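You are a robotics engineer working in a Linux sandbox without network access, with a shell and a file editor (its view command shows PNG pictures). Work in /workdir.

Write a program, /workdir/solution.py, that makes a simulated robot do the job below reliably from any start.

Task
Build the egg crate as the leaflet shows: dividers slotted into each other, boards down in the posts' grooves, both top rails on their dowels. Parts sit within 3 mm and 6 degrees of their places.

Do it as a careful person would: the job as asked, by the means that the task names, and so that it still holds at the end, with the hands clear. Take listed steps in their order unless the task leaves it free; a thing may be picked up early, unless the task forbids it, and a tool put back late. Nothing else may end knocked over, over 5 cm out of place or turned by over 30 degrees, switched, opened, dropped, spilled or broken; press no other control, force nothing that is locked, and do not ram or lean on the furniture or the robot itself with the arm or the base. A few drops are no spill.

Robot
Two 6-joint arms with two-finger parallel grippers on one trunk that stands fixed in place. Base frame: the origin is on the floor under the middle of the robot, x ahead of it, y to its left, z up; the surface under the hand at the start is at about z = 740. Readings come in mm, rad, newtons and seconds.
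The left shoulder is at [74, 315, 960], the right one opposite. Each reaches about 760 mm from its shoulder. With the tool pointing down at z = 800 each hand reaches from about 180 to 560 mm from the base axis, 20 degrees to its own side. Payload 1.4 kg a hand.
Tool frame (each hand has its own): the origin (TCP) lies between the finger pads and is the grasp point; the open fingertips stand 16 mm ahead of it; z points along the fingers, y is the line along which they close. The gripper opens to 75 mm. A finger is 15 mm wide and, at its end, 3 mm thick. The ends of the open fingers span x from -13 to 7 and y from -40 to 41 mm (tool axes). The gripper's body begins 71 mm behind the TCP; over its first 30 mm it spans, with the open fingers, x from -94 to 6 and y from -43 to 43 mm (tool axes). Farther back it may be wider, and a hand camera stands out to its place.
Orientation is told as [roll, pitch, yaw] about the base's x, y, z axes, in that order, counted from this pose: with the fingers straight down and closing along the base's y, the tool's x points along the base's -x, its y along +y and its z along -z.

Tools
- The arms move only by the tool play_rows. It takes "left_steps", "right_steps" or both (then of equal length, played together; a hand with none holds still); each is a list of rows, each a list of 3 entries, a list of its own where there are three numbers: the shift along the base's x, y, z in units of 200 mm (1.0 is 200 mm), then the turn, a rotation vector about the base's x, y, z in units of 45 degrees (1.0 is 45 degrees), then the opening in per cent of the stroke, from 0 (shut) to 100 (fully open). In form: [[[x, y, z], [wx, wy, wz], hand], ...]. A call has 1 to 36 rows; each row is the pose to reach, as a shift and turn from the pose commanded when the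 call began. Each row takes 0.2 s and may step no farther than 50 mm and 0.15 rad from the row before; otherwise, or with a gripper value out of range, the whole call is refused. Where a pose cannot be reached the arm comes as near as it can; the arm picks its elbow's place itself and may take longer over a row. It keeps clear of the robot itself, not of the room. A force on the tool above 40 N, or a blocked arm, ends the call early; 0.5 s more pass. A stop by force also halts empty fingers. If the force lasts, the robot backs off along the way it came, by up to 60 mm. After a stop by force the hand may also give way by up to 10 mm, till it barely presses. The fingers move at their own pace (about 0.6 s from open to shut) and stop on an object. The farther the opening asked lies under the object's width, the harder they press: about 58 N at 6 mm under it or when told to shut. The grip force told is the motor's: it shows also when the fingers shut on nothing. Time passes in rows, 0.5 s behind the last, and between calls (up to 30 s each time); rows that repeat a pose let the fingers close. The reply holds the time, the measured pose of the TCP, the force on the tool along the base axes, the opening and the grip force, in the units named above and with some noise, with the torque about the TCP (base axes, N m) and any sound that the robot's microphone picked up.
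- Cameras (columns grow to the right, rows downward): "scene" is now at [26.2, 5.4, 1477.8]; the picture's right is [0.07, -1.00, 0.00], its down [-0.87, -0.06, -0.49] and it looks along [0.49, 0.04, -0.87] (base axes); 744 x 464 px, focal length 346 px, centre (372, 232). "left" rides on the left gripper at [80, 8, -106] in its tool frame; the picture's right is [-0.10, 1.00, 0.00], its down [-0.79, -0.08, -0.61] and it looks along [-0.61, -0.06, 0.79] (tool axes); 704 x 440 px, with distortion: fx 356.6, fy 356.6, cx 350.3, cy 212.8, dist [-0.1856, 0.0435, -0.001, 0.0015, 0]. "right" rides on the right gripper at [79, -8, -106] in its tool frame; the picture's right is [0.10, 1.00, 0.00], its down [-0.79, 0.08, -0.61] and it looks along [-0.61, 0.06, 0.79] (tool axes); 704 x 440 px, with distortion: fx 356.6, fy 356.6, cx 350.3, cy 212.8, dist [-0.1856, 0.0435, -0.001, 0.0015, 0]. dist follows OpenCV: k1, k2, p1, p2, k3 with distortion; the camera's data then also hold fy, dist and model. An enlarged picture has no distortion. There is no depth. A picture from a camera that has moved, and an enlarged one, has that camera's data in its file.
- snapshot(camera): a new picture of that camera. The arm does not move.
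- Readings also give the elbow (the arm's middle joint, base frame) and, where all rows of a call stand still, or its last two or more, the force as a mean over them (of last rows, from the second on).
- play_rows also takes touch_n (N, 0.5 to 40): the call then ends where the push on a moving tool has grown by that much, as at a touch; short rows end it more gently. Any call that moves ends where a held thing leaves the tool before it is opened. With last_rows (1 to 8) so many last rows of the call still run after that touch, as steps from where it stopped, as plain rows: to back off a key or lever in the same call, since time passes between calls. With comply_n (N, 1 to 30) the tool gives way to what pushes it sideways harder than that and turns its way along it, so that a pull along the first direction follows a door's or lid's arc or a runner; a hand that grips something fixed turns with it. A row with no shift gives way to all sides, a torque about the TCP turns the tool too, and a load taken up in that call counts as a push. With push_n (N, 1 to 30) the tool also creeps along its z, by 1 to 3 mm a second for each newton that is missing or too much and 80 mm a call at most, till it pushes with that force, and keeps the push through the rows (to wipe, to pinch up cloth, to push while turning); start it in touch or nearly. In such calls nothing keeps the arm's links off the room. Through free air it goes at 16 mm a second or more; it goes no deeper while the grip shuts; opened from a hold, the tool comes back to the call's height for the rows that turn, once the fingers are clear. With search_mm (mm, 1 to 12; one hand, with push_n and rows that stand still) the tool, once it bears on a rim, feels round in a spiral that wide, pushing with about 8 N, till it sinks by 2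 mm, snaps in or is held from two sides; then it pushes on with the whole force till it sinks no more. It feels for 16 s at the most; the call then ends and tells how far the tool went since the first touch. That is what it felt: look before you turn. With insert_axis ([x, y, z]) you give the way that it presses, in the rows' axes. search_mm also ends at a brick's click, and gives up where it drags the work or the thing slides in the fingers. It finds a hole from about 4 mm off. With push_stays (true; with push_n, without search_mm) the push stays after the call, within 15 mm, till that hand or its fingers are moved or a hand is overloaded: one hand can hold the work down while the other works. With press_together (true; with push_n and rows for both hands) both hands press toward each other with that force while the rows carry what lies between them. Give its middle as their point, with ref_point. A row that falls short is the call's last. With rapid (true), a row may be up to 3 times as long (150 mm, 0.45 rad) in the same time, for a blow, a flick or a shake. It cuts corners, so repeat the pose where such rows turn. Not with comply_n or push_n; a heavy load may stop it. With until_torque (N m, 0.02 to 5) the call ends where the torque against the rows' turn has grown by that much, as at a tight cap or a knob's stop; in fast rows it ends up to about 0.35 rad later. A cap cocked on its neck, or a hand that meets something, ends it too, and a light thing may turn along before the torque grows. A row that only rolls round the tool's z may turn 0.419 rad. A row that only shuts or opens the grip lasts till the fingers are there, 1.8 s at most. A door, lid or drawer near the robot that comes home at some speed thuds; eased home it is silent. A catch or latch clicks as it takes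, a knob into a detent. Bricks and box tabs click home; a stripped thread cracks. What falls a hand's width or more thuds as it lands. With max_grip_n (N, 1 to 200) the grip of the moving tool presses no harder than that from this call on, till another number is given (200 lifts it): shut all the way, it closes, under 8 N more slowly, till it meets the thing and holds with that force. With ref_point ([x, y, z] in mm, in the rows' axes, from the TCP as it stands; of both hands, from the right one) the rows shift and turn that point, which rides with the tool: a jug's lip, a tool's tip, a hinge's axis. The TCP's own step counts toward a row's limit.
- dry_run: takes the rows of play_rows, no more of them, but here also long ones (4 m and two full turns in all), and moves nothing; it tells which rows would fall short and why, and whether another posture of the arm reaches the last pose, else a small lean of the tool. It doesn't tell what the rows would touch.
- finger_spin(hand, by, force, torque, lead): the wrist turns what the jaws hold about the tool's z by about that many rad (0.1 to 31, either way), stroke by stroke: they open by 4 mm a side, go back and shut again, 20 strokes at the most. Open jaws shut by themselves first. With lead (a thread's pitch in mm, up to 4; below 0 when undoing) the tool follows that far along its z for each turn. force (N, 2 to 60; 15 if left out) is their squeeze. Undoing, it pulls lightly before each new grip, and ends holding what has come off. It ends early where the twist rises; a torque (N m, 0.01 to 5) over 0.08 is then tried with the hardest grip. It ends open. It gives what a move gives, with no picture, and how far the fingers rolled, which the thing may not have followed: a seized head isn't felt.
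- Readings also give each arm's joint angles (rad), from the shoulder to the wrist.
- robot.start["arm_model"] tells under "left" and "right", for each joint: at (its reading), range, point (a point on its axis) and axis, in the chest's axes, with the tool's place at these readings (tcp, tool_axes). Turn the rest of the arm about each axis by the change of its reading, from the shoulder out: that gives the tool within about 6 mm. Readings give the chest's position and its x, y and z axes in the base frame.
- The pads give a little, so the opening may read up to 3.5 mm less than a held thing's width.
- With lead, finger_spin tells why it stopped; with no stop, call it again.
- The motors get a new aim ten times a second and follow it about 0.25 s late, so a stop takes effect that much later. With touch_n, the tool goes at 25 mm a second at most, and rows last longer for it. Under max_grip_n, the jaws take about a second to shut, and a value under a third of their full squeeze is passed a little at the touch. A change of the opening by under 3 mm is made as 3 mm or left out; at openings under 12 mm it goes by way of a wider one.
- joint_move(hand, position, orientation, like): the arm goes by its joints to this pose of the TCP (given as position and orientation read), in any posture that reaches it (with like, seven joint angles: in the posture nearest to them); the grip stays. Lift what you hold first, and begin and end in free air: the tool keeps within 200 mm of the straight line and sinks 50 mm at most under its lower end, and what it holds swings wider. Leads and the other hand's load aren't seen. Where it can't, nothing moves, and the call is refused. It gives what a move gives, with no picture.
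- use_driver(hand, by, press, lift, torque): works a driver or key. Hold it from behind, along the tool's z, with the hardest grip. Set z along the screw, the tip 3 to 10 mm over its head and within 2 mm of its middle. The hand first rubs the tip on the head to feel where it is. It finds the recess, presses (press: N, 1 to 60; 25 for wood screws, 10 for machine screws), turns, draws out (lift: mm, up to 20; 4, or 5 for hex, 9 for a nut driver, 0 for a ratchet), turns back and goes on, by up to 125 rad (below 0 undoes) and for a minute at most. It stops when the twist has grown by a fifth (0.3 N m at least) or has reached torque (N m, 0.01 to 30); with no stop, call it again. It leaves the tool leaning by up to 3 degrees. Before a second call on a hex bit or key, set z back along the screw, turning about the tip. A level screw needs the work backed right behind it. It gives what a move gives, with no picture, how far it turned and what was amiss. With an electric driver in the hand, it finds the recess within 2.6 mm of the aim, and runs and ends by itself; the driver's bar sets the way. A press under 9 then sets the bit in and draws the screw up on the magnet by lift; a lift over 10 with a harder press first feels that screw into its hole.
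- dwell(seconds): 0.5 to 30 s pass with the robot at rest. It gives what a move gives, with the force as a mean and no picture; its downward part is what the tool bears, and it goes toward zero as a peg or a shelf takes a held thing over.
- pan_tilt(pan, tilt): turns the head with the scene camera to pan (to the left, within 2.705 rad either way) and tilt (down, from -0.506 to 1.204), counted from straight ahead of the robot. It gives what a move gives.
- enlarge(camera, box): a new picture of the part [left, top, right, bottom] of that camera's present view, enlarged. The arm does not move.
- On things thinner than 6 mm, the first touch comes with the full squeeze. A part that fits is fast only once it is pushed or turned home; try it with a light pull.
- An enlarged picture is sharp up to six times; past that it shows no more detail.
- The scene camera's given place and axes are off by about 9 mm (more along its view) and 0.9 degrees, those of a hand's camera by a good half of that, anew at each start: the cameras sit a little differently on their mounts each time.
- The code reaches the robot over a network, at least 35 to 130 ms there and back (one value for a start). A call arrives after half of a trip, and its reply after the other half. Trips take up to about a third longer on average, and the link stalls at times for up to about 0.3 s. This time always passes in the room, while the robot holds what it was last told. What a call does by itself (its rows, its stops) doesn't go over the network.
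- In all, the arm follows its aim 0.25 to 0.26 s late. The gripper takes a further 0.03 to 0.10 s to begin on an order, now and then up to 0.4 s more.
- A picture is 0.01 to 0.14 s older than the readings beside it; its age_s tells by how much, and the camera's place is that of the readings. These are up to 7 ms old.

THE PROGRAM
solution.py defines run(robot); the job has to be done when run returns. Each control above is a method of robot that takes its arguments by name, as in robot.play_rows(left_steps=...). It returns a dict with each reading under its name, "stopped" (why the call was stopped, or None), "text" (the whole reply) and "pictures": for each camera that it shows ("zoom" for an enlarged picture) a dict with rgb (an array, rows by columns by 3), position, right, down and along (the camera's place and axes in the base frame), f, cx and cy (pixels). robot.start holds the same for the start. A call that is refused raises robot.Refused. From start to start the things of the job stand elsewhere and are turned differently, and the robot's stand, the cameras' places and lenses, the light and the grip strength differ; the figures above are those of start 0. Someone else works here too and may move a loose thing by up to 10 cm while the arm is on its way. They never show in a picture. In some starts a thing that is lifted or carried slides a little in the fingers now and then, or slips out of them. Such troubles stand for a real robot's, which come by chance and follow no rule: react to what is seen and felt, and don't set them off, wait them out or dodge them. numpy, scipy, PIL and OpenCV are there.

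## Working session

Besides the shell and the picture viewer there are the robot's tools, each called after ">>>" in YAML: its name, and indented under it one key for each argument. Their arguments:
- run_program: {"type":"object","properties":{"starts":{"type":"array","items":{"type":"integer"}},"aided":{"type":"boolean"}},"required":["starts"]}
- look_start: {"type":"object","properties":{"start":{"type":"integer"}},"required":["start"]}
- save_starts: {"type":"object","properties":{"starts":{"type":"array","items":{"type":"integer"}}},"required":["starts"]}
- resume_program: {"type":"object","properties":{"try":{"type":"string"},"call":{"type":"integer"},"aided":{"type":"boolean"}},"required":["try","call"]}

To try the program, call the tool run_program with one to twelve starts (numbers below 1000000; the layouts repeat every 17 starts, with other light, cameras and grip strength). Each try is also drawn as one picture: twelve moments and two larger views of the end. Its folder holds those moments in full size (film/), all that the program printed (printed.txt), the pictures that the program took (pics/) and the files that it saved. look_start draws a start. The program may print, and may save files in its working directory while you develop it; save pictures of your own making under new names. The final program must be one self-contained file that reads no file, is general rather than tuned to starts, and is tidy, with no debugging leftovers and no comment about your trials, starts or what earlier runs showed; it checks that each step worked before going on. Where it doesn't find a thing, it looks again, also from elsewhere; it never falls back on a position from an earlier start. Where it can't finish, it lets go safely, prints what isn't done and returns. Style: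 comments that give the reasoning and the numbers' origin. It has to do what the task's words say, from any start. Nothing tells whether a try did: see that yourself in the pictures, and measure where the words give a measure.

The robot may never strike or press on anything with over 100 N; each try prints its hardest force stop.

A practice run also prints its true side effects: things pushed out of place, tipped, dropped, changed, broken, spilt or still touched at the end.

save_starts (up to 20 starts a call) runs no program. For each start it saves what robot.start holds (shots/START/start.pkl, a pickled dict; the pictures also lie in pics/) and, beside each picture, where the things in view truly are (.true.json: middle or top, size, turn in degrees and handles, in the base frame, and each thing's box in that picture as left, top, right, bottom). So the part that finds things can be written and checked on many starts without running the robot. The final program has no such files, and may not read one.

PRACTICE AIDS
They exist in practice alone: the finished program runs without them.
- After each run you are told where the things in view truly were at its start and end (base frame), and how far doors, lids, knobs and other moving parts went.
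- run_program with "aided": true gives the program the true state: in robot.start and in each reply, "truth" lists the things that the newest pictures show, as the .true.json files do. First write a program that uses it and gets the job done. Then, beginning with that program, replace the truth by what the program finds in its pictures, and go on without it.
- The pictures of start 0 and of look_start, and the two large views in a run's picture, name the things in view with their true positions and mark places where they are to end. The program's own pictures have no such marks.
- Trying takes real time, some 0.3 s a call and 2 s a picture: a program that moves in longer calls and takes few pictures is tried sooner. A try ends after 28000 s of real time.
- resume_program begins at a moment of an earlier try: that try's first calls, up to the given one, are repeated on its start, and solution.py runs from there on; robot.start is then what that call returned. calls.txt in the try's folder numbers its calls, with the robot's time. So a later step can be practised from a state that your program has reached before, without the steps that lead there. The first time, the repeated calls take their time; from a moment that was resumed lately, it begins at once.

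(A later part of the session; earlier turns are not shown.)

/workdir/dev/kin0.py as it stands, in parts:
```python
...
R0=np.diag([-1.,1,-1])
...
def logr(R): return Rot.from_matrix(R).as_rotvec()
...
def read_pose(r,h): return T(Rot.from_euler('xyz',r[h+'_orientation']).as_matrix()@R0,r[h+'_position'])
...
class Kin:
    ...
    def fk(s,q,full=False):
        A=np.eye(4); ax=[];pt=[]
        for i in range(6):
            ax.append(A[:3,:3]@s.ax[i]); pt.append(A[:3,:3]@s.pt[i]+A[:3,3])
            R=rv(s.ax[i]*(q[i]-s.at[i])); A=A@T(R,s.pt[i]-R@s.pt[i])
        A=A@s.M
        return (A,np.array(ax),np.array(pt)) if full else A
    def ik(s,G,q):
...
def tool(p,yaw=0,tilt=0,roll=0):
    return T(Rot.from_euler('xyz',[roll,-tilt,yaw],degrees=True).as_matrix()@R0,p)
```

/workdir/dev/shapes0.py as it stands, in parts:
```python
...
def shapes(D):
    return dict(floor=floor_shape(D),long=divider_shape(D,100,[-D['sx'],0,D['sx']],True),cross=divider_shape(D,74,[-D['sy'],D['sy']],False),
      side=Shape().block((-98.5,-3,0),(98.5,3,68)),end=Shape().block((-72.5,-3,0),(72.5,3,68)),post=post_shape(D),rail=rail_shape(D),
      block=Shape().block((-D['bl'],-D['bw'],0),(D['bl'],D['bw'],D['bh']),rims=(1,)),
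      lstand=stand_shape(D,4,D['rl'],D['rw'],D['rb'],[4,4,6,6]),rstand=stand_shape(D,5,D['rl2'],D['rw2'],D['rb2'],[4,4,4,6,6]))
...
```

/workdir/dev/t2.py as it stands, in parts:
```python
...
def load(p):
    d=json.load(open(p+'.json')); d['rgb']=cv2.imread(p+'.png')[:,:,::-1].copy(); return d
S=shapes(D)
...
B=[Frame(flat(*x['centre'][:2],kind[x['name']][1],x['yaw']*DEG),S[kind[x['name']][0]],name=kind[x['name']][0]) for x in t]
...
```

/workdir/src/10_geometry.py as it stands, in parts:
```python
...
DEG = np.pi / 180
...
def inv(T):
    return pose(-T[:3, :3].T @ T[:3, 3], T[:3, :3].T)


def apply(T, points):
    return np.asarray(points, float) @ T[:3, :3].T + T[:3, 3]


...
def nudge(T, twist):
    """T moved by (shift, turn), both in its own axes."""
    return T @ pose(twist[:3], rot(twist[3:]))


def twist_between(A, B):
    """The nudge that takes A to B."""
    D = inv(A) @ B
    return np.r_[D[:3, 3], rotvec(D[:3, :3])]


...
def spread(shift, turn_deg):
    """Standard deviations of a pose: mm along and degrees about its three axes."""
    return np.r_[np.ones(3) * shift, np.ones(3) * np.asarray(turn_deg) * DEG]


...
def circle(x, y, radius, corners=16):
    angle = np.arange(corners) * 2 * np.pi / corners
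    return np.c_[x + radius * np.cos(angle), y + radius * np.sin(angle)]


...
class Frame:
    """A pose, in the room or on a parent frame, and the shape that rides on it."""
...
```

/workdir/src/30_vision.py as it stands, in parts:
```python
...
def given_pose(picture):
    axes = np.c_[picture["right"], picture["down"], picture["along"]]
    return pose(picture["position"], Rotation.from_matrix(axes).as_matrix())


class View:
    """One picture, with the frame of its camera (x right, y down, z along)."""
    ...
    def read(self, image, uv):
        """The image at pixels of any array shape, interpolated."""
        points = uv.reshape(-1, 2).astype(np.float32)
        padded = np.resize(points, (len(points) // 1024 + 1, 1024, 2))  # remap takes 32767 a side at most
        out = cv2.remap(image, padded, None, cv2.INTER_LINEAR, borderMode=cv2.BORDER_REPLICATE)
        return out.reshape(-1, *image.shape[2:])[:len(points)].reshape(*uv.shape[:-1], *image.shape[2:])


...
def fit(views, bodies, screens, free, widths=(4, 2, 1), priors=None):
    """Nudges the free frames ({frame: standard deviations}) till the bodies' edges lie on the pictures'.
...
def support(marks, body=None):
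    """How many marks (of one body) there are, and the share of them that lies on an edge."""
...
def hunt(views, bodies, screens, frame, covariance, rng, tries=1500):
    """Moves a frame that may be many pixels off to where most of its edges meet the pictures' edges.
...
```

```bash
cd /workdir; cat > dev/t5.py <<'E'
exec(open('dev/t2.py').read().split("if __name__")[0])
rng=np.random.default_rng(0)
D,locs,_=pickle.load(open('dev/fit4.pkl','rb')); S=shapes(D)
for b,l in zip(B,locs): b.local=l; b.shape=S[b.name]
log=pickle.load(open('runs/011_start0/log.pkl','rb')); out=[]
for i,e in enumerate(log):
    if e['tag']=='snap':
        h=e['hand']; p=e['pictures'][h]
        cam=Frame(given_pose(p)); v=View(p,cam)
        P=np.array([(348,150),(372,195),(455,270),(465,360),(565,370),(565,440),(170,440),(180,330),(240,300),(325,195)],float)
        if h=='right': P=np.c_[704-P[:,0],P[:,1]+15]
        v.blind=cv2.fillPoly(np.zeros((440,704),np.uint8),[P.astype(np.int32)],1)
        hunt([v],B[:16],B,cam,np.diag(spread(8,3)**2),rng)
        m,C=fit([v],B[:16],B,{cam:spread(8,3)},widths=(4,2,1,1))
        s=support(m)
        if s[1]>.7 and s[0]>200: out.append((h,{k:x for k,x in log[i-1].items() if k!='pictures'},given_pose(p),cam.local,C))
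        else: print('bad',i,s)
pickle.dump(out,open('dev/kin_data.pkl','wb'))
E
python3 dev/t5.py
cat > dev/t6.py <<'E'
import sys; sys.path.insert(0,'dev')
from kin0 import *
exec(open('src/10_geometry.py').read())
from scipy.optimize import least_squares
np.set_printoptions(precision=2,suppress=True,linewidth=150)
s=pickle.load(open('shots/0/start.pkl','rb')); data=pickle.load(open('dev/kin_data.pkl','rb'))
for h in('left','right'):
    k=Kin(s,h); d=[x for x in data if x[0]==h]
    Q=np.array([k.ik(read_pose(x[1],h),np.array(x[1][h+'_joint angles'])[J])[0] for x in d])
    QC=np.array([k.ik(x[1]['cmd'],q)[0] for x,q in zip(d,Q)])
    mount=inv(read_pose(d[0][1],h))@d[0][2]
    def grav(q):
        A,ax,pt=k.fk(q,True); c=[(pt[1]+pt[2])/2,(pt[2]+pt[3])/2,(pt[3]+pt[4])/2,pt[5],apply(A,(-40,0,-85))]; m=[1.4,1.0,.45,.4,.7]
        return np.array([sum(np.cross(c[l]-pt[j],[0,0,-9.81e-3*m[l]])@ax[j] for l in range(max(j-1,0),5)) for j in range(6)])
    Tq=np.array([grav(q) for q in Q])
    def res(x):
        M=nudge(mount,x[:6]*spread(1,1)); W=nudge(np.eye(4),x[18:24]*spread(1,1))
        return np.array([twist_between(W@k.fk(q+(x[6:12]+x[12:18]*t)*DEG)@M,e[3])/spread(1,1) for q,t,e in zip(Q,Tq,d)])
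    f=lambda x:np.r_[(res(x)*[1,1,1,4,4,4]).ravel(),x[:6]/[4,4,4,.5,.5,.5],x[6:12]/2,x[12:18]/.5,x[18:]/[1,1,1,.1,.1,.1]]
    x=least_squares(f,np.zeros(24)).x
    print(h,x.reshape(-1,6)); print('rms',res(x).std(0))
    M=nudge(mount,x[:6]*spread(1,1))
    for q,qc,t,e in zip(Q,QC,Tq,d):
        qt=k.ik(e[3]@inv(M),q)[0]
        print('dq',(qt-q)/DEG-x[6:12],'tq',t[1:],'lag',(q-qc)/DEG)
E
python3 dev/t6.py
```

```text
left [[ 0.98  6.04  2.35 -0.08 -0.09  0.09]
 [-0.51  0.91 -0.89  1.57 -0.61 -2.43]
 [-0.   -0.03  0.07  0.43 -0.11  0.02]
 [ 1.58  0.61  0.17  0.08  0.09 -0.08]]
rms [0.59 0.72 0.64 0.13 0.13 0.21]
dq [-0.27  0.57 -1.07  0.94  0.11 -0.25] tq [10.07  5.43  0.49  0.01  0.  ] lag [-0.36 -1.22 -0.39  1.47  0.16 -0.42]
dq [ 0.08  0.54 -0.95  0.79  0.12 -0.22] tq [10.08  5.43  0.49  0.01  0.  ] lag [ 0.34 -1.17 -0.47  1.44  0.16 -0.41]
dq [ 0.06  0.7  -0.97  0.77  0.1  -0.21] tq [10.24  5.32  0.43  0.01  0.  ] lag [ 0.31  1.11 -0.43  1.42  0.17 -0.43]
dq [ 0.04  0.64 -1.1   0.99  0.09 -0.24] tq [10.12  5.41  0.49  0.01  0.  ] lag [ 0.31 -0.68 -0.22  0.87  0.18 -0.39]
dq [ 0.04  0.62 -1.07  0.88  0.12 -0.18] tq [10.1   5.4   0.48  0.01  0.  ] lag [ 0.25 -0.65  0.08  0.95  0.14 -0.45]
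dq [ 0.05  0.64 -1.08  0.91  0.09 -0.25] tq [10.09  5.39  0.47  0.01  0.  ] lag [ 0.22 -0.64  0.41  0.73  0.17 -0.38]
dq [ 0.01  0.63 -1.03  0.88  0.08 -0.28] tq [10.09  5.38  0.47  0.01  0.  ] lag [ 0.25 -0.64  0.38  0.87  0.18 -0.35]
dq [ 0.02  0.72 -1.18  0.9   0.03 -0.28] tq [10.13  5.43  0.52  0.01  0.  ] lag [ 0.22 -0.71  0.52 -0.93  0.22 -0.34]
dq [ 0.04  0.69 -1.1   0.85  0.18 -0.25] tq [10.13  5.43  0.52  0.    0.  ] lag [ 0.2  -0.68  0.42 -0.88  0.45 -0.36]
dq [ 0.02  0.64 -1.08  0.83 -0.09 -0.25] tq [10.14  5.43  0.52  0.01 -0.  ] lag [ 0.2  -0.6   0.36 -0.84 -0.35 -0.36]
dq [ 0.05  0.64 -1.08  0.82 -0.04 -0.2 ] tq [10.14  5.43  0.52  0.01 -0.  ] lag [ 0.16 -0.6   0.35 -0.83 -0.4  -0.12]
dq [ 0.04  0.68 -1.18  0.91  0.02 -0.16] tq [10.14  5.43  0.52  0.02 -0.  ] lag [ 0.16 -0.6   0.41 -0.88 -0.45  0.09]
dq [ 0.3   0.54 -1.02  0.5  -0.27  0.36] tq [ 9.73  5.02  0.11 -0.07 -0.  ] lag [-0.2   1.95 -0.96 -1.02 -1.18 -0.66]
dq [ 0.05  0.57 -0.98  0.44 -0.01  0.35] tq [ 9.72  5.02  0.1   0.01 -0.  ] lag [-0.23  1.36  1.04 -0.06  0.95  0.6 ]
dq [-0.03  0.53 -0.46  0.39 -0.13 -0.26] tq [ 9.48  5.47  0.47 -0.06  0.  ] lag [ 0.43  1.47 -1.12  1.58 -0.99  0.75]
dq [-0.05  2.21 -4.59  2.56 -0.19  0.2 ] tq [12.34  5.39  0.38 -0.08  0.01] lag [-0.41 -1.15  0.69 -1.05  0.46  0.82]
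dq [-0.3   0.68 -0.59  0.39 -0.04 -0.03] tq [7.07 5.16 0.35 0.16 0.  ] lag [-0.39  1.67 -1.06  1.56  1.15  0.94]
dq [-0.13  1.21 -2.22  1.3   0.04 -0.14] tq [11.66  5.45  0.42 -0.12  0.  ] lag [-0.31 -1.5   1.07 -1.33 -1.18 -0.77]
dq [ 0.13  0.3  -0.54  0.27  0.05  0.31] tq [ 8.6   4.92 -0.06 -0.08  0.  ] lag [-0.34  1.13 -0.76  1.3   1.21 -0.47]
dq [ 0.05  0.94 -1.33  0.88  0.28 -0.19] tq [11.01  5.33  0.25 -0.26 -0.  ] lag [ 0.22 -1.53  1.46 -1.52 -1.2  -0.53]
dq [ 0.01  0.43 -0.62  0.47  0.17  0.09] tq [ 7.99  5.    0.02 -0.04  0.  ] lag [-0.37  0.87 -0.72  1.33  1.22 -0.43]
dq [-0.1   1.41 -2.88  1.9   0.07  0.23] tq [11.65  5.47  0.41  0.19  0.  ] lag [-0.4  -1.27  0.67 -1.17  1.12  0.8 ]
dq [ 0.19  1.2  -2.35  1.32 -0.17  0.36] tq [11.53  5.35  0.27  0.23 -0.  ] lag [-0.21  1.88 -0.48 -1.25  0.89 -0.75]
dq [-0.15  0.48 -0.36  0.17 -0.12 -0.06] tq [ 7.5   5.09  0.29 -0.17  0.  ] lag [-0.3   1.35 -0.63  1.22 -1.25 -0.63]
dq [ 0.34  1.54 -3.15  1.84  0.05  0.27] tq [11.8   5.47  0.45  0.12 -0.  ] lag [ 0.32 -1.47  1.12 -1.21  1.1   0.58]
dq [ 0.05  1.16 -2.11  1.52 -0.08 -0.22] tq [12.04  5.67  0.61 -0.02 -0.  ] lag [ 0.02 -0.79 -0.63  1.72 -1.25 -0.73]
right [[-0.77 -2.33 -4.7   0.32 -0.18 -0.06]
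 [ 0.65  0.18  0.05 -1.8   1.73  0.45]
 [-0.    0.03 -0.07  0.28  0.19  0.01]
 [-1.72 -0.08  0.   -0.05 -0.42 -0.09]]
rms [0.51 0.59 0.35 0.09 0.11 0.21]
dq [ 0.36 -2.01  2.46 -0.83  0.53  0.5 ] tq [10.03  5.38  0.47  0.01  0.  ] lag [-0.48 -1.07  0.82  1.   -0.12 -0.67]
dq [ 0.68 -1.91  2.35 -0.76  0.54  0.5 ] tq [10.02  5.38  0.47  0.01  0.  ] lag [ 0.23 -1.17  0.91  0.89 -0.12 -0.65]
dq [ 0.71 -1.95  2.55 -0.91  0.51  0.47] tq [10.19  5.29  0.42  0.01 -0.  ] lag [ 0.18  0.89  0.73  0.62 -0.09 -0.61]
dq [ 0.66 -1.95  2.47 -0.86  0.5   0.56] tq [10.1   5.36  0.46  0.01  0.  ] lag [ 0.21 -0.29  0.71  0.62 -0.08 -0.62]
dq [ 0.72 -1.89  2.35 -0.77  0.55  0.58] tq [10.12  5.39  0.48  0.01  0.  ] lag [ 0.15 -0.39  0.34  0.33 -0.12 -0.55]
dq [ 0.66 -1.91  2.37 -0.77  0.43  0.55] tq [10.13  5.39  0.48  0.01  0.  ] lag [ 0.19 -0.36  0.35  0.28 -0.   -0.51]
dq [ 0.67 -1.84  2.28 -0.7   0.52  0.57] tq [10.12  5.38  0.47  0.01  0.  ] lag [ 0.15 -0.38  0.34  0.44 -0.11 -0.55]
dq [ 0.65 -1.93  2.48 -0.94  0.46  0.55] tq [10.16  5.41  0.49  0.01  0.  ] lag [ 0.17 -0.28  0.13 -0.14 -0.05 -0.52]
dq [ 0.65 -1.93  2.38 -0.79  0.52  0.46] tq [10.16  5.41  0.49  0.01  0.  ] lag [ 0.14 -0.24  0.14 -0.23  0.43 -0.43]
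dq [ 0.6  -1.92  2.37 -0.79  0.4   0.55] tq [10.15  5.41  0.5   0.02 -0.  ] lag [ 0.2  -0.31  0.25 -0.32 -0.45 -0.49]
dq [ 0.64 -1.93  2.41 -0.81  0.39  0.6 ] tq [10.16  5.41  0.5   0.02 -0.  ] lag [ 0.15 -0.3   0.2  -0.29 -0.44 -0.04]
dq [ 0.55 -1.92  2.46 -0.88  0.37  0.57] tq [10.16  5.41  0.5   0.02 -0.  ] lag [ 0.23 -0.29  0.13 -0.22 -0.42  0.04]
dq [-0.09 -2.39  2.98 -0.95 -0.17  0.17] tq [10.2   5.39  0.34 -0.09  0.  ] lag [-0.17  0.31  1.21 -1.44 -0.97 -0.87]
dq [ 0.94 -1.48  1.94 -0.52  0.58  0.83] tq [ 9.81  5.11  0.17 -0.07 -0.  ] lag [ 0.22  1.95 -0.87  0.14 -0.29 -0.99]
dq [ 0.08 -3.29  5.38 -2.47  0.02  0.47] tq [12.13  5.26  0.19 -0.09  0.  ] lag [-0.38 -1.32  1.19 -1.02 -0.45  0.74]
dq [ 0.24 -2.09  2.2  -0.42  0.21  0.3 ] tq [9.11 5.34 0.47 0.06 0.  ] lag [-0.01  1.26 -0.96  1.14  0.98  0.62]
dq [ 0.7  -2.07  2.56 -1.22  0.47  0.82] tq [ 9.8   5.08  0.1   0.15 -0.  ] lag [ 0.31 -1.16  1.24 -1.08  1.05  0.83]
dq [-0.04 -2.17  2.65 -0.75 -0.02  0.23] tq [10.01  5.41  0.43 -0.   -0.  ] lag [-0.18  1.7  -0.84  1.09 -1.2  -0.71]
dq [-0.23 -2.26  1.89  0.   -0.43  0.14] tq [ 7.56  5.42  0.48 -0.11  0.  ] lag [-0.05  0.99 -1.04  1.25 -1.11  0.86]
dq [ 0.74 -1.89  1.76 -0.01  0.33  0.6 ] tq [ 8.35  5.46  0.76 -0.15  0.  ] lag [ 0.36 -0.89 -0.8   1.45 -1.26  0.86]
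dq [ 0.32 -2.56  4.03 -1.75  0.27  0.65] tq [11.79  5.29  0.22 -0.06  0.  ] lag [-0.07 -1.6   1.84 -1.44  1.41  0.93]
dq [ 0.52 -4.02  6.86 -3.04  0.6   0.2 ] tq [12.49  5.69  0.71  0.02 -0.  ] lag [ 0.34 -1.68  1.39  0.97  1.38 -0.75]
dq [ 0.14 -2.16  2.51 -0.76 -0.07  0.26] tq [ 9.36  5.13  0.3  -0.03  0.  ] lag [ 0.06  1.88 -1.41  1.56 -1.1  -0.64]
dq [ 1.13 -1.31  1.46  0.12  0.68  0.98] tq [ 9.    5.34  0.43 -0.19 -0.  ] lag [ 0.37  1.55  0.43 -0.7  -1.21 -0.77]
dq [ 0.11 -3.12  4.73 -1.95  0.19  0.64] tq [11.42  5.42  0.35 -0.23  0.  ] lag [-0.29 -1.34  1.52 -1.15 -0.67  0.71]
dq [ 0.09 -2.13  1.86 -0.13 -0.05  0.17] tq [ 7.47  5.04  0.16  0.14 -0.  ] lag [ 0.34  1.67 -1.18  1.32  1.37  0.79]
```

```bash
cd /workdir; python3 - <<'E'
s=open('dev/t6.py').read()
s=s[:s.index("    def res(x):")]+'''    SG=np.tanh((Q-QC)/DEG/.15); TS=np.tanh(Tq/.03)
    for name,use in [('offs',0),('+lag',1),('+lag+tsign',2),('+lag+scale',3)]:
        def res(x):
            M=nudge(mount,x[:6]*spread(1,1)); W=nudge(np.eye(4),x[18:24]*spread(1,1))
            return np.array([twist_between(W@k.fk(q+(x[6:12]+x[12:18]*t+x[24:30]*sg*(use>0)+x[30:36]*(ts*(use==2)+(q-Q[0])*(use==3)))*DEG)@M,e[3])/spread(1,1) for q,t,e,sg,ts in zip(Q,Tq,d,SG,TS)])
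        f=lambda x:np.r_[(res(x)*[2,2,2,8,8,8]).ravel(),x[:6]/[4,4,4,.5,.5,.5],x[6:12]/2,x[12:18]/.5,x[18:24]/[1,1,1,.1,.1,.1],x[24:]/.5]
        x=least_squares(f,np.zeros(36),loss='soft_l1').x
        print(h,name,'rms',res(x).std(0))
        if use==1: print(x.reshape(-1,6)[:5]); r1=res(x)
        if use>1: print(x[30:])
    if h=='left':
      for r,e in zip(r1,d): print(r,np.sqrt(np.diag(e[4]))/spread(1,1))
'''
open('dev/t6.py','w').write(s)
E
python3 dev/t6.py
```

```text
left offs rms [0.55 0.67 0.66 0.11 0.13 0.2 ]
left +lag rms [0.34 0.5  0.3  0.09 0.06 0.08]
[[ 1.1   4.66  3.53 -0.19 -0.03  0.06]
 [-0.47  0.14 -1.01  1.74 -0.76 -2.39]
 [ 0.    0.01  0.17  0.63  0.07  0.01]
 [ 9.04  0.67 -1.05  0.12 -0.2  -0.05]
 [ 0.16  0.05  0.01  0.06  0.09  0.11]]
left +lag+tsign rms [0.33 0.51 0.28 0.08 0.05 0.08]
[-0.    0.01 -0.06 -0.01  0.15  0.14]
left +lag+scale rms [0.34 0.5  0.29 0.09 0.06 0.08]
[-0.   -0.11  0.02  0.04 -0.05 -0.02]
[ 0.3   0.31 -0.37  0.01  0.04  0.03] [0.31 0.34 0.08 0.07 0.04 0.02]
[-0.03  0.11 -0.07 -0.07  0.04  0.05] [0.32 0.35 0.09 0.07 0.04 0.02]
[-0.07 -0.42  0.24  0.02  0.02  0.  ] [0.31 0.35 0.08 0.07 0.04 0.02]
[ 0.16  0.13 -0.2   0.08  0.01 -0.01] [0.32 0.35 0.08 0.07 0.04 0.02]
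[ 0.11  0.14  0.03  0.01  0.09 -0.01] [0.32 0.35 0.08 0.07 0.04 0.02]
[ 0.11  0.11  0.09  0.04 -0.01  0.03] [0.32 0.35 0.08 0.07 0.04 0.02]
[ 0.37 -0.12  0.04  0.04  0.    0.  ] [0.32 0.35 0.08 0.07 0.04 0.02]
[ 0.3   0.17  0.19  0.06 -0.05 -0.01] [0.3  0.33 0.08 0.07 0.04 0.02]
[ 0.21 -0.02  0.11  0.1   0.06  0.05] [0.3  0.32 0.08 0.07 0.04 0.02]
[ 0.25  0.09 -0.02  0.02  0.01 -0.  ] [0.3  0.33 0.08 0.07 0.04 0.02]
[0.07 0.14 0.05 0.03 0.03 0.04] [0.3  0.33 0.08 0.07 0.04 0.02]
[ 0.39  0.4  -0.01  0.06  0.01  0.14] [0.3  0.33 0.08 0.07 0.04 0.02]
[-0.45 -0.03 -0.76  0.21 -0.13 -0.15] [0.17 0.23 0.09 0.06 0.03 0.02]
[-0.1  -0.02  0.32 -0.07 -0.04 -0.06] [0.19 0.12 0.09 0.03 0.03 0.02]
[-0.24 -0.6   0.33 -0.08 -0.08  0.11] [0.4  0.37 0.13 0.07 0.06 0.03]
[-0.43  0.13  0.17 -0.21 -0.08 -0.07] [0.23 0.26 0.13 0.06 0.04 0.02]
[ 0.02 -0.73 -0.58 -0.04 -0.   -0.01] [0.5  0.39 0.32 0.07 0.07 0.04]
[-0.71 -0.53 -0.   -0.05  0.02  0.03] [0.35 0.52 0.13 0.09 0.05 0.02]
[ 0.2  -0.05 -0.18  0.02 -0.01 -0.17] [0.21 0.35 0.16 0.07 0.04 0.03]
[-0.15 -1.88  0.01 -0.18  0.15  0.18] [0.28 0.41 0.12 0.07 0.03 0.03]
[ 0.49  0.73  0.32 -0.01  0.03  0.02] [0.31 0.47 0.21 0.1  0.06 0.04]
[-0.43  0.41 -0.81  0.06  0.02 -0.09] [0.39 0.3  0.15 0.05 0.06 0.04]
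[-0.21  0.22  0.25 -0.15  0.01 -0.13] [0.16 0.2  0.08 0.04 0.02 0.03]
[ 0.15 -0.34  0.17  0.1  -0.03 -0.11] [0.22 0.37 0.15 0.08 0.04 0.03]
[-0.06  0.47 -0.1  -0.06 -0.01  0.04] [0.21 0.23 0.13 0.05 0.03 0.03]
[-0.93 -0.39  0.03 -0.04 -0.09  0.04] [0.29 0.35 0.11 0.07 0.04 0.03]
right offs rms [0.47 0.52 0.36 0.08 0.11 0.18]
right +lag rms [0.25 0.33 0.22 0.07 0.08 0.1 ]
[[-0.98 -1.93 -5.3   0.21 -0.18 -0.06]
 [ 0.35  0.64 -0.   -1.91  1.63  0.4 ]
 [-0.    0.03 -0.07  0.36  0.45 -0.01]
 [ 1.16 -0.11 -0.07 -0.08 -0.67  0.04]
 [ 0.16  0.04  0.02  0.03  0.09  0.08]]
right +lag+tsign rms [0.25 0.33 0.24 0.08 0.07 0.09]
[ 0.    0.04 -0.   -0.08  0.13 -0.14]
right +lag+scale rms [0.26 0.32 0.17 0.07 0.07 0.1 ]
[-0.22  0.01  0.08  0.01 -0.31  0.04]
```

```bash
cd /workdir
cat > dev/e7.py <<'E'
def run(robot):
    K={h:Kin(robot.start,h) for h in('left','right')}
    st={}; log=[]; cur={}
    rng=np.random.default_rng(int(robot.start['left_position'][0]*10))
    def rd(h,r):
        cur[h]=K[h].ik(read_pose(r,h),np.array(r[h+'_joint angles'])[J])[0]
    def jm(h,G):
        o=Rot.from_matrix(G[:3,:3]@R0.T).as_euler('xyz')
        r=robot.joint_move(hand=h,position=G[:3,3].tolist(),orientation=o.tolist()); st[h]=G; rd(h,r)
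    def rows(tag,Q):
        a={}
        for h in Q:
            C=st[h]; Gs=[K[h].fk(q) for q in Q[h]]
            a[h+'_steps']=[[((G[:3,3]-C[:3,3])/200).tolist(),(logr(G[:3,:3]@C[:3,:3].T)/(np.pi/4)).tolist(),100] for G in Gs]; st[h]=Gs[-1]
        r=robot.play_rows(**a)
        for h in Q:
            q0=cur[h]; rd(h,r); log.append((tag,h,r['clock'],q0,np.array(Q[h]),cur[h],{k:v for k,v in r.items() if k.startswith(h)}))
    F=np.radians([.5,1.6,.9,1.6,1.2,.7])
    for P,yaw,tilt in(([430,170,900],-30,15),([330,330,900],50,0)):
        jm('left',tool(P,yaw,tilt)); jm('right',tool([P[0],-P[1],P[2]],-yaw,tilt))
        rows('c',{h:[cur[h]]*2 for h in K})
        home=dict(cur)
        for i in range(48):
            n=1+i%2
            Q={}
            for h in K:
                sg=np.where(rng.uniform(-1,1,6)*.03>cur[h]-home[h],1,-1)
                Q[h]=[cur[h]+F*sg*rng.uniform(.7,2.1 if n==1 else 1.7,6)]*n+[cur[h]]
            try: rows('p%d'%n,Q)
            except robot.Refused as e:
                for h in K: st[h]=last[h]
            last=dict(st)
    pickle.dump(log,open('log.pkl','wb'))
E
cat dev/kin0.py dev/e7.py > solution.py
```

```text
(no output)
```

>>> run_program:
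  starts: [0,1,2]

```text
start 0: the program ran to its end; ended at 111 s after 102 calls; force stops 0; side effects: none; picture: runs/012_start0/film.png
truly, at the start (base frame, mm): egg crate floor middle [575.0, 7.0, 754.0], turned -137.0 degrees; corner post middle [679.0, 398.0, 790.0], turned 162.0 degrees; corner post middle [660.0, 343.0, 790.0], turned 72.0 degrees; corner post middle [642.0, 288.0, 790.0], turned 162.0 degrees; corner post middle [624.0, 233.0, 790.0], turned 72.0 degrees; long divider middle [355.0, 359.0, 773.0], turned -113.0 degrees; long side board middle [425.0, 330.0, 782.0], turned -113.0 degrees; end board middle [550.0, -244.0, 782.0], turned -81.0 degrees; top rail middle [376.0, -256.0, 747.0], turned -87.0 degrees; long divider middle [390.0, 345.0, 773.0], turned -113.0 degrees; long side board middle [460.0, 315.0, 782.0], turned -113.0 degrees; end board middle [587.0, -238.0, 782.0], turned -81.0 degrees; top rail middle [347.0, 20.0, 747.0], turned -68.0 degrees; cross divider middle [437.0, -262.0, 773.0], turned -81.0 degrees; cross divider middle [475.0, -256.0, 773.0], turned -81.0 degrees; cross divider middle [512.0, -250.0, 773.0], turned -81.0 degrees
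truly, at the end (base frame, mm): egg crate floor middle [575.0, 7.0, 754.0], turned -137.0 degrees; corner post middle [679.0, 398.0, 790.0], turned 162.0 degrees; corner post middle [660.0, 343.0, 790.0], turned 72.0 degrees; corner post middle [642.0, 288.0, 790.0], turned 162.0 degrees; corner post middle [624.0, 233.0, 790.0], turned 72.0 degrees; long divider middle [355.0, 359.0, 773.0], turned -113.0 degrees; long side board middle [425.0, 330.0, 782.0], turned -113.0 degrees; end board middle [550.0, -244.0, 782.0], turned -81.0 degrees; top rail middle [376.0, -256.0, 747.0], turned -87.0 degrees; long divider middle [390.0, 345.0, 773.0], turned -113.0 degrees; long side board middle [460.0, 315.0, 782.0], turned -113.0 degrees; end board middle [587.0, -238.0, 782.0], turned -81.0 degrees; top rail middle [347.0, 20.0, 747.0], turned -68.0 degrees; cross divider middle [437.0, -262.0, 773.0], turned -81.0 degrees; cross divider middle [475.0, -256.0, 773.0], turned -81.0 degrees; cross divider middle [512.0, -250.0, 773.0], turned -81.0 degrees

start 1: the program ran to its end; ended at 110 s after 102 calls; force stops 0; side effects: none; picture: runs/012_start1/film.png
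truly, at the start (base frame, mm): egg crate floor middle [464.0, 64.0, 754.0], turned -176.0 degrees; corner post middle [661.0, 331.0, 790.0], turned -179.0 degrees; corner post middle [662.0, 273.0, 790.0], turned 91.0 degrees; corner post middle [663.0, 216.0, 790.0], turned -179.0 degrees; corner post middle [664.0, 158.0, 790.0], turned 91.0 degrees; long divider middle [340.0, 406.0, 773.0], turned -99.0 degrees; long side board middle [415.0, 394.0, 782.0], turned -99.0 degrees; end board middle [568.0, -164.0, 782.0], turned -100.0 degrees; top rail middle [275.0, -157.0, 747.0], turned -90.0 degrees; long divider middle [378.0, 400.0, 773.0], turned -99.0 degrees; long side board middle [453.0, 388.0, 782.0], turned -99.0 degrees; end board middle [606.0, -170.0, 782.0], turned -100.0 degrees; top rail middle [343.0, -205.0, 747.0], turned -76.0 degrees; cross divider middle [456.0, -143.0, 773.0], turned -100.0 degrees; cross divider middle [494.0, -150.0, 773.0], turned -100.0 degrees; cross divider middle [531.0, -157.0, 773.0], turned -100.0 degrees
truly, at the end (base frame, mm): egg crate floor middle [464.0, 64.0, 754.0], turned -176.0 degrees; corner post middle [661.0, 331.0, 790.0], turned -179.0 degrees; corner post middle [662.0, 273.0, 790.0], turned 91.0 degrees; corner post middle [663.0, 216.0, 790.0], turned -179.0 degrees; corner post middle [664.0, 158.0, 790.0], turned 91.0 degrees; long divider middle [340.0, 406.0, 773.0], turned -99.0 degrees; long side board middle [415.0, 394.0, 782.0], turned -99.0 degrees; end board middle [568.0, -164.0, 782.0], turned -100.0 degrees; top rail middle [275.0, -157.0, 747.0], turned -90.0 degrees; long divider middle [378.0, 400.0, 773.0], turned -99.0 degrees; long side board middle [453.0, 388.0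, 782.0], turned -99.0 degrees; end board middle [606.0, -170.0, 782.0], turned -100.0 degrees; top rail middle [343.0, -205.0, 747.0], turned -76.0 degrees; cross divider middle [456.0, -143.0, 773.0], turned -100.0 degrees; cross divider middle [494.0, -150.0, 773.0], turned -100.0 degrees; cross divider middle [531.0, -157.0, 773.0], turned -100.0 degrees

start 2: the program ran to its end; ended at 115 s after 102 calls; force stops 0; side effects: none; picture: runs/012_start2/film.png
truly, at the start (base frame, mm): egg crate floor middle [577.0, 64.0, 754.0], turned 3.0 degrees; corner post middle [661.0, 496.0, 790.0], turned 167.0 degrees; corner post middle [648.0, 440.0, 790.0], turned 77.0 degrees; corner post middle [635.0, 383.0, 790.0], turned 167.0 degrees; corner post middle [622.0, 326.0, 790.0], turned 77.0 degrees; long divider middle [395.0, 266.0, 773.0], turned -52.0 degrees; long side board middle [455.0, 313.0, 782.0], turned -52.0 degrees; end board middle [524.0, -189.0, 782.0], turned -57.0 degrees; top rail middle [360.0, 76.0, 747.0], turned 69.0 degrees; long divider middle [425.0, 290.0, 773.0], turned -52.0 degrees; long side board middle [485.0, 336.0, 782.0], turned -52.0 degrees; end board middle [556.0, -168.0, 782.0], turned -57.0 degrees; top rail middle [339.0, -225.0, 747.0], turned 86.0 degrees; cross divider middle [428.0, -250.0, 773.0], turned -57.0 degrees; cross divider middle [460.0, -230.0, 773.0], turned -57.0 degrees; cross divider middle [492.0, -209.0, 773.0], turned -57.0 degrees
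truly, at the end (base frame, mm): egg crate floor middle [577.0, 64.0, 754.0], turned 3.0 degrees; corner post middle [661.0, 496.0, 790.0], turned 167.0 degrees; corner post middle [648.0, 440.0, 790.0], turned 77.0 degrees; corner post middle [635.0, 383.0, 790.0], turned 167.0 degrees; corner post middle [622.0, 326.0, 790.0], turned 77.0 degrees; long divider middle [395.0, 266.0, 773.0], turned -52.0 degrees; long side board middle [455.0, 313.0, 782.0], turned -52.0 degrees; end board middle [524.0, -189.0, 782.0], turned -57.0 degrees; top rail middle [360.0, 76.0, 747.0], turned 69.0 degrees; long divider middle [425.0, 290.0, 773.0], turned -52.0 degrees; long side board middle [485.0, 336.0, 782.0], turned -52.0 degrees; end board middle [556.0, -168.0, 782.0], turned -57.0 degrees; top rail middle [339.0, -225.0, 747.0], turned 86.0 degrees; cross divider middle [428.0, -250.0, 773.0], turned -57.0 degrees; cross divider middle [460.0, -230.0, 773.0], turned -57.0 degrees; cross divider middle [492.0, -209.0, 773.0], turned -57.0 degrees
```

```bash
cd /workdir; python3 -c "import matplotlib; print(matplotlib.__version__)"; cat > dev/t7.py <<'E'
import pickle,glob,numpy as np,cv2
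W,H=250,220
im=np.full((H*4,W*6,3),255,np.uint8)
col=[(255,0,0),(0,160,0),(0,0,255)]
for si,f in enumerate(sorted(glob.glob('runs/01[2-4]_start*/log.pkl'))):
    log=pickle.load(open(f,'rb')); print(f,len(log))
    for i,(tag,h,t,q0,Q,q1,r) in enumerate(log):
        if tag=='c': continue
        row=(int(tag[1])-1)*2+(i>len(log)/2)
        a=np.degrees(Q[0]-q0); d=np.degrees(q1-q0)
        for j in range(6):
            cv2.circle(im,(int(j*W+W/2+a[j]*35),int(row*H+H/2-d[j]*80)),2,col[si],-1 if h=='left' else 1)
for r in range(4):
    for j in range(6):
        cv2.rectangle(im,(j*W,r*H),(j*W+W,r*H+H),(0,0,0),1); cv2.line(im,(j*W,r*H+H//2),(j*W+W,r*H+H//2),(200,200,200),1)
        for k in range(-3,4): cv2.line(im,(j*W+W//2+35*k,r*H+H//2-4),(j*W+W//2+35*k,r*H+H//2+4),(0,0,0),1)
        for k in (-1,-.5,.5,1): cv2.line(im,(j*W+W//2-4,int(r*H+H//2+80*k)),(j*W+W//2+4,int(r*H+H//2+80*k)),(0,0,0),1)
cv2.imwrite('dev/a.png',im)
E
python3 dev/t7.py
```

```text
runs/012_start0/log.pkl 194
runs/012_start1/log.pkl 194
runs/012_start2/log.pkl 196Traceback (most recent call last):
  File "<string>", line 1, in <module>
    import matplotlib; print(matplotlib.__version__)
    ^^^^^^^^^^^^^^^^^
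ModuleNotFoundError: No module named 'matplotlib'
```

View /workdir/dev/a.png

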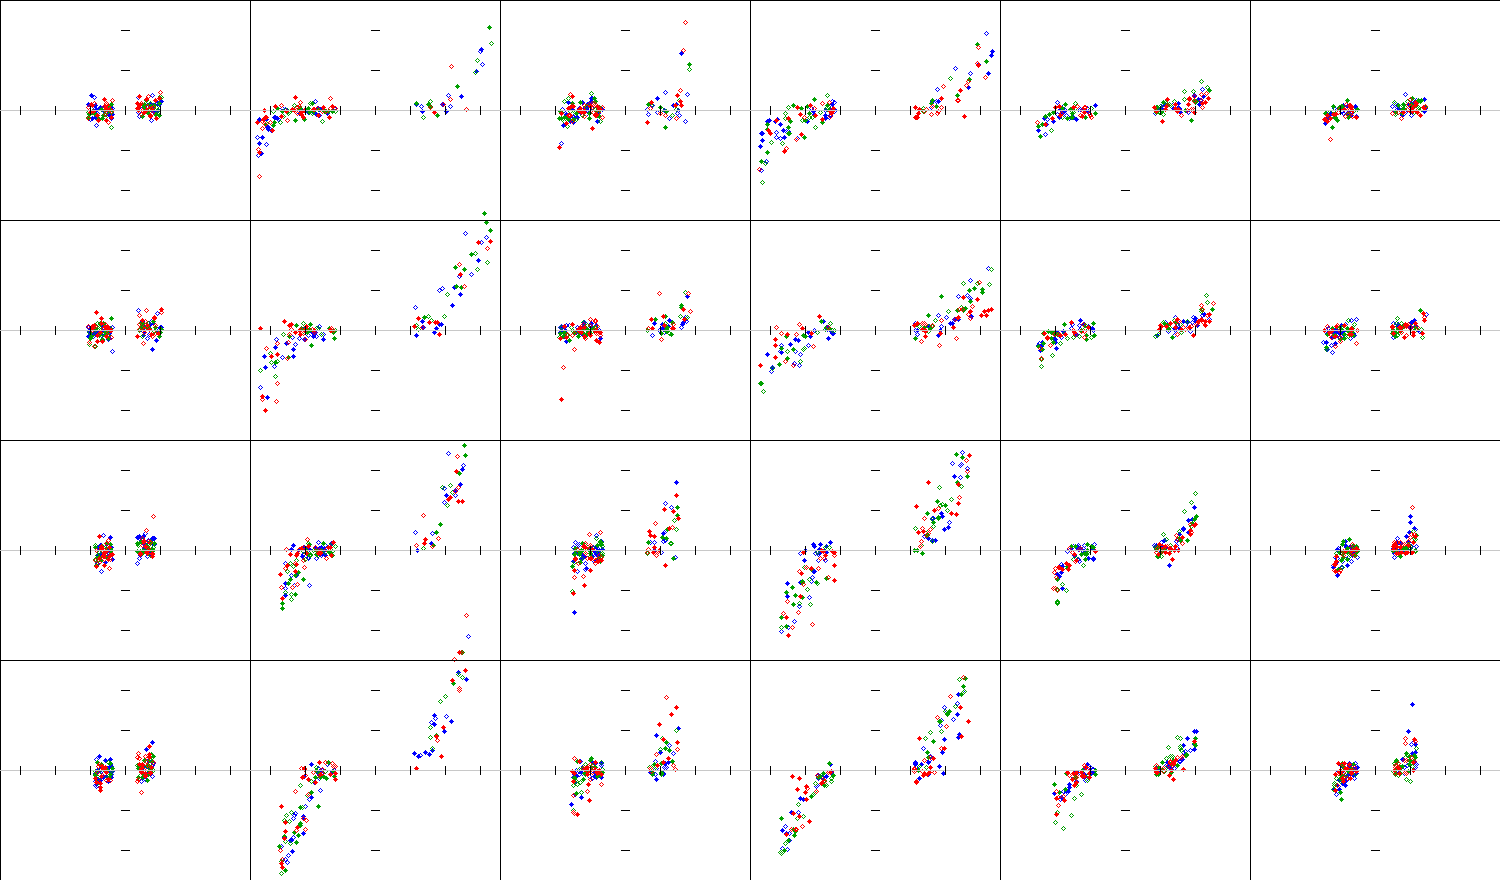

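```bash
cd /workdir; cat > dev/t8.py <<'E'
import pickle,glob,numpy as np
np.set_printoptions(precision=2,suppress=True,linewidth=170)
X=[];Y=[];N=[];seqs=[]
for f in sorted(glob.glob('runs/012_start*/log.pkl')):
    log=pickle.load(open(f,'rb'))
    for hh in('left','right'):
        l=[e for e in log if e[1]==hh and e[0]!='c']
        a=np.array([np.degrees(e[4][0]-e[3]) for e in l]); d=np.array([np.degrees(e[5]-e[3]) for e in l])
        d2=np.degrees(np.diff(np.array([np.array(e[6][hh+'_joint angles'])[[0,1,3,4,5,6]] for e in l]),axis=0))
        if hh=='left': X.append(np.c_[a[1:],a[:-1]]);Y.append(d[1:])
        print(f[-14:-8],hh,'autocorr',np.array([np.corrcoef(d[1:,j],d[:-1,j])[0,1] for j in range(6)]),'sd',d.std(0),'vs joints',(d[1:]-d2).std(0))
X=np.vstack(X);Y=np.vstack(Y)
W=np.linalg.lstsq(X,Y,rcond=None)[0]; print((W.T*10)); print((Y-X@W).std(0))
for e in l[:24]: print(e[0],round(e[2],1),np.degrees(e[4][0]-e[3]),np.degrees(e[5]-e[3]))
E
python3 dev/t8.py
```

```text
start0 left autocorr [-0.07  0.01 -0.09 -0.1   0.09  0.01] sd [0.1  0.42 0.19 0.31 0.19 0.16] vs joints [3.33 1.28 1.99 0.57 0.2  4.69]
start0 right autocorr [ 0.17 -0.12 -0.26 -0.21 -0.16 -0.23] sd [0.11 0.51 0.13 0.52 0.12 0.11] vs joints [3.27 1.39 1.7  0.59 0.23 4.83]
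start1 left autocorr [-0.2  -0.34 -0.01 -0.11 -0.17 -0.2 ] sd [0.07 0.53 0.14 0.52 0.15 0.1 ] vs joints [3.21 1.37 1.83 0.65 0.13 4.36]
start1 right autocorr [ 0.05 -0.15 -0.14 -0.07  0.15 -0.06] sd [0.08 0.45 0.16 0.45 0.28 0.09] vs joints [3.25 1.35 1.67 0.77 0.24 4.73]
start2 left autocorr [ 0.2  -0.11  0.15 -0.1   0.04  0.19] sd [0.1  0.45 0.24 0.36 0.14 0.09] vs joints [3.22 1.24 1.95 0.59 0.17 4.82]
start2 right autocorr [-0.05 -0.25  0.01 -0.21 -0.23  0.02] sd [0.11 0.5  0.23 0.41 0.16 0.13] vs joints [3.36 1.17 1.58 0.75 0.27 4.72]
[[ 0.4  -0.01 -0.01 -0.    0.08 -0.04  0.03  0.   -0.04 -0.03 -0.03  0.11]
 [ 0.08  1.62 -0.35 -0.14  0.16 -0.22  0.38 -0.36 -0.08 -0.17 -0.1   0.12]
 [-0.14 -0.16  0.87  0.08 -0.03 -0.07 -0.03 -0.01  0.01  0.02  0.06  0.04]
 [ 0.05 -0.07 -0.11  1.48 -0.   -0.12  0.04 -0.11 -0.38 -0.15  0.01 -0.17]
 [ 0.09 -0.01 -0.02  0.04  0.69  0.01  0.17  0.05 -0.01 -0.04  0.03  0.05]
 [-0.03 -0.03 -0.04 -0.01  0.05  0.69 -0.09 -0.02  0.   -0.03 -0.04  0.05]]
[0.08 0.31 0.16 0.26 0.11 0.1 ]
p1 4.9 [-0.54 -1.65 -1.55 -1.73  1.98 -1.  ] [ 0.06  0.02 -0.07  0.02  0.17  0.  ]
p2 6.1 [-0.54 -1.6  -1.02 -1.15  1.2   0.86] [ 0.08 -0.01  0.19 -0.07  0.04  0.07]
p1 7.2 [ 0.73 -3.33  1.68 -2.25 -1.83 -0.84] [-0.08 -0.49  0.74 -0.36 -0.04 -0.08]
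p2 8.5 [-0.66  2.3  -0.73  1.36  0.94 -0.68] [ 0.01  0.73 -0.06  0.27  0.02  0.03]
p1 9.5 [ 0.47 -3.22 -0.93 -1.29  1.53  0.51] [-0.05 -0.23  0.08 -0.08  0.   -0.04]
p2 10.8 [-0.5   2.35 -1.12 -2.18  1.88 -0.91] [ 0.01  1.17  0.08 -0.78  0.31 -0.07]
p1 11.8 [ 0.77 -2.12 -0.63  2.93 -1.23 -0.78] [ 0.02  0.1  -0.09  0.58 -0.01 -0.06]
p2 13.0 [ 0.6  -1.92 -1.19 -2.17 -1.28 -0.9 ] [ 0.24  0.13 -0.33 -0.27  0.01 -0.02]
p1 14.0 [ 1.01 -2.49 -1.55  1.78  2.18 -0.67] [ 0.22 -0.14  0.2  -0.04  0.19  0.04]
p2 15.2 [ 0.67 -1.71 -1.12  1.31 -1.41  0.73] [ 0.1   0.03 -0.05  0.05 -0.15  0.1 ]
p1 16.2 [ 0.66 -2.67 -1.58  2.66  1.21 -0.65] [ 0.16  0.06 -0.07  0.35  0.05 -0.08]
p2 17.4 [-0.67 -2.36 -1.01 -2.37 -1.99  1.13] [ 0.02 -0.47  0.02 -0.97 -0.48  0.2 ]
p1 18.3 [-0.86 -1.49 -1.01  2.63 -1.13  0.95] [ 0.08 -0.02  0.06  0.31  0.03  0.06]
p2 19.5 [-0.42 -2.17 -0.78 -2.5  -1.51  0.59] [-0.12  0.01 -0.11 -0.65 -0.03  0.02]
p1 20.5 [-0.52 -2.22 -0.93  2.96 -1.26  1.45] [ 0.08 -0.04  0.04  0.78 -0.07  0.04]
p2 21.7 [-0.72 -1.61 -0.98 -1.96  1.89  1.08] [-0.16 -0.01 -0.1  -0.22  0.22 -0.03]
p1 22.7 [ 0.8  -1.38 -0.99  2.35 -2.5  -0.68] [ 0.03 -0.02  0.05  0.12 -0.15 -0.04]
p2 23.9 [-0.6   1.18  0.96  1.59  1.11 -1.16] [-0.08  0.05 -0.02  0.26 -0.   -0.25]
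p1 24.9 [-0.37 -2.98  1.58  1.16  1.96  0.94] [ 0.12 -0.16  0.25 -0.09  0.    0.01]
p2 26.1 [-0.45 -2.56 -0.68  1.53  0.91 -1.01] [-0.23 -0.23 -0.09  0.21 -0.03 -0.28]
p1 27.1 [ 0.78 -2.15  1.17 -1.29 -0.99 -1.26] [-0.04  0.05 -0.07  0.09 -0.07 -0.37]
p2 28.3 [ 0.74 -2.53  0.63 -1.62  1.65  0.96] [ 0.09  0.01 -0.03 -0.24  0.09  0.1 ]
p1 29.3 [ 0.71  1.95 -1.15  1.41 -1.17 -0.88] [ 0.01  0.07  0.06 -0.02  0.03  0.01]
p2 30.5 [-0.84 -1.39 -1.43 -2.05  1.07  1.04] [-0.13 -0.1  -0.34 -0.43 -0.02  0.2 ]
```

```bash
cd /workdir; python3 - <<'E'
s=open('dev/e7.py').read()
s=s[:s.index("    for P,yaw,tilt in")]+'''    P,yaw,tilt=[430,170,900],-30,15
    jm('left',tool(P,yaw,tilt)); jm('right',tool([P[0],-P[1],P[2]],-yaw,tilt))
    rows('c',{h:[cur[h]]*2 for h in K}); rows('c',{h:[cur[h]]*2 for h in K})
    home=dict(cur)
    def series(tag,lo,hi,n,cnt):
        for i in range(cnt):
            Q={}
            for h in K:
                sg=np.where(rng.uniform(-1,1,6)*.03>cur[h]-home[h],1,-1)
                Q[h]=[cur[h]+np.radians(sg*rng.uniform(lo,hi,6))]*n+[cur[h]]
            rows(tag,Q)
    z=np.zeros(6); e=np.eye(6)
    series('hold',z,z,2,8)
    series('tiny',z+.1,z+.1,2,8)
    series('j2',e[1]*2,e[1]*2.3,2,8)
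    series('j4',e[3]*2,e[3]*2.3,2,8)
    series('j1',e[0]*.4,e[0]*.6,2,8)
    series('p2',[.8,1.4,1.2,1.2,1.5,1],[2,2.8,2.6,2.6,3,2.4],2,36)
    series('p5',[.3,1,.7,.9,.9,.5],[1.4,2.3,2,2.2,2.2,1.6],5,36)
    pickle.dump(log,open('log.pkl','wb'))
'''
s=s.replace("robot.play_rows(**a)","robot.play_rows(**a,rapid=bool(tag=='p2'))")
open('dev/e8.py','w').write(s)
E
cat dev/kin0.py dev/e8.py > solution.py
```

```text
(no output)
```

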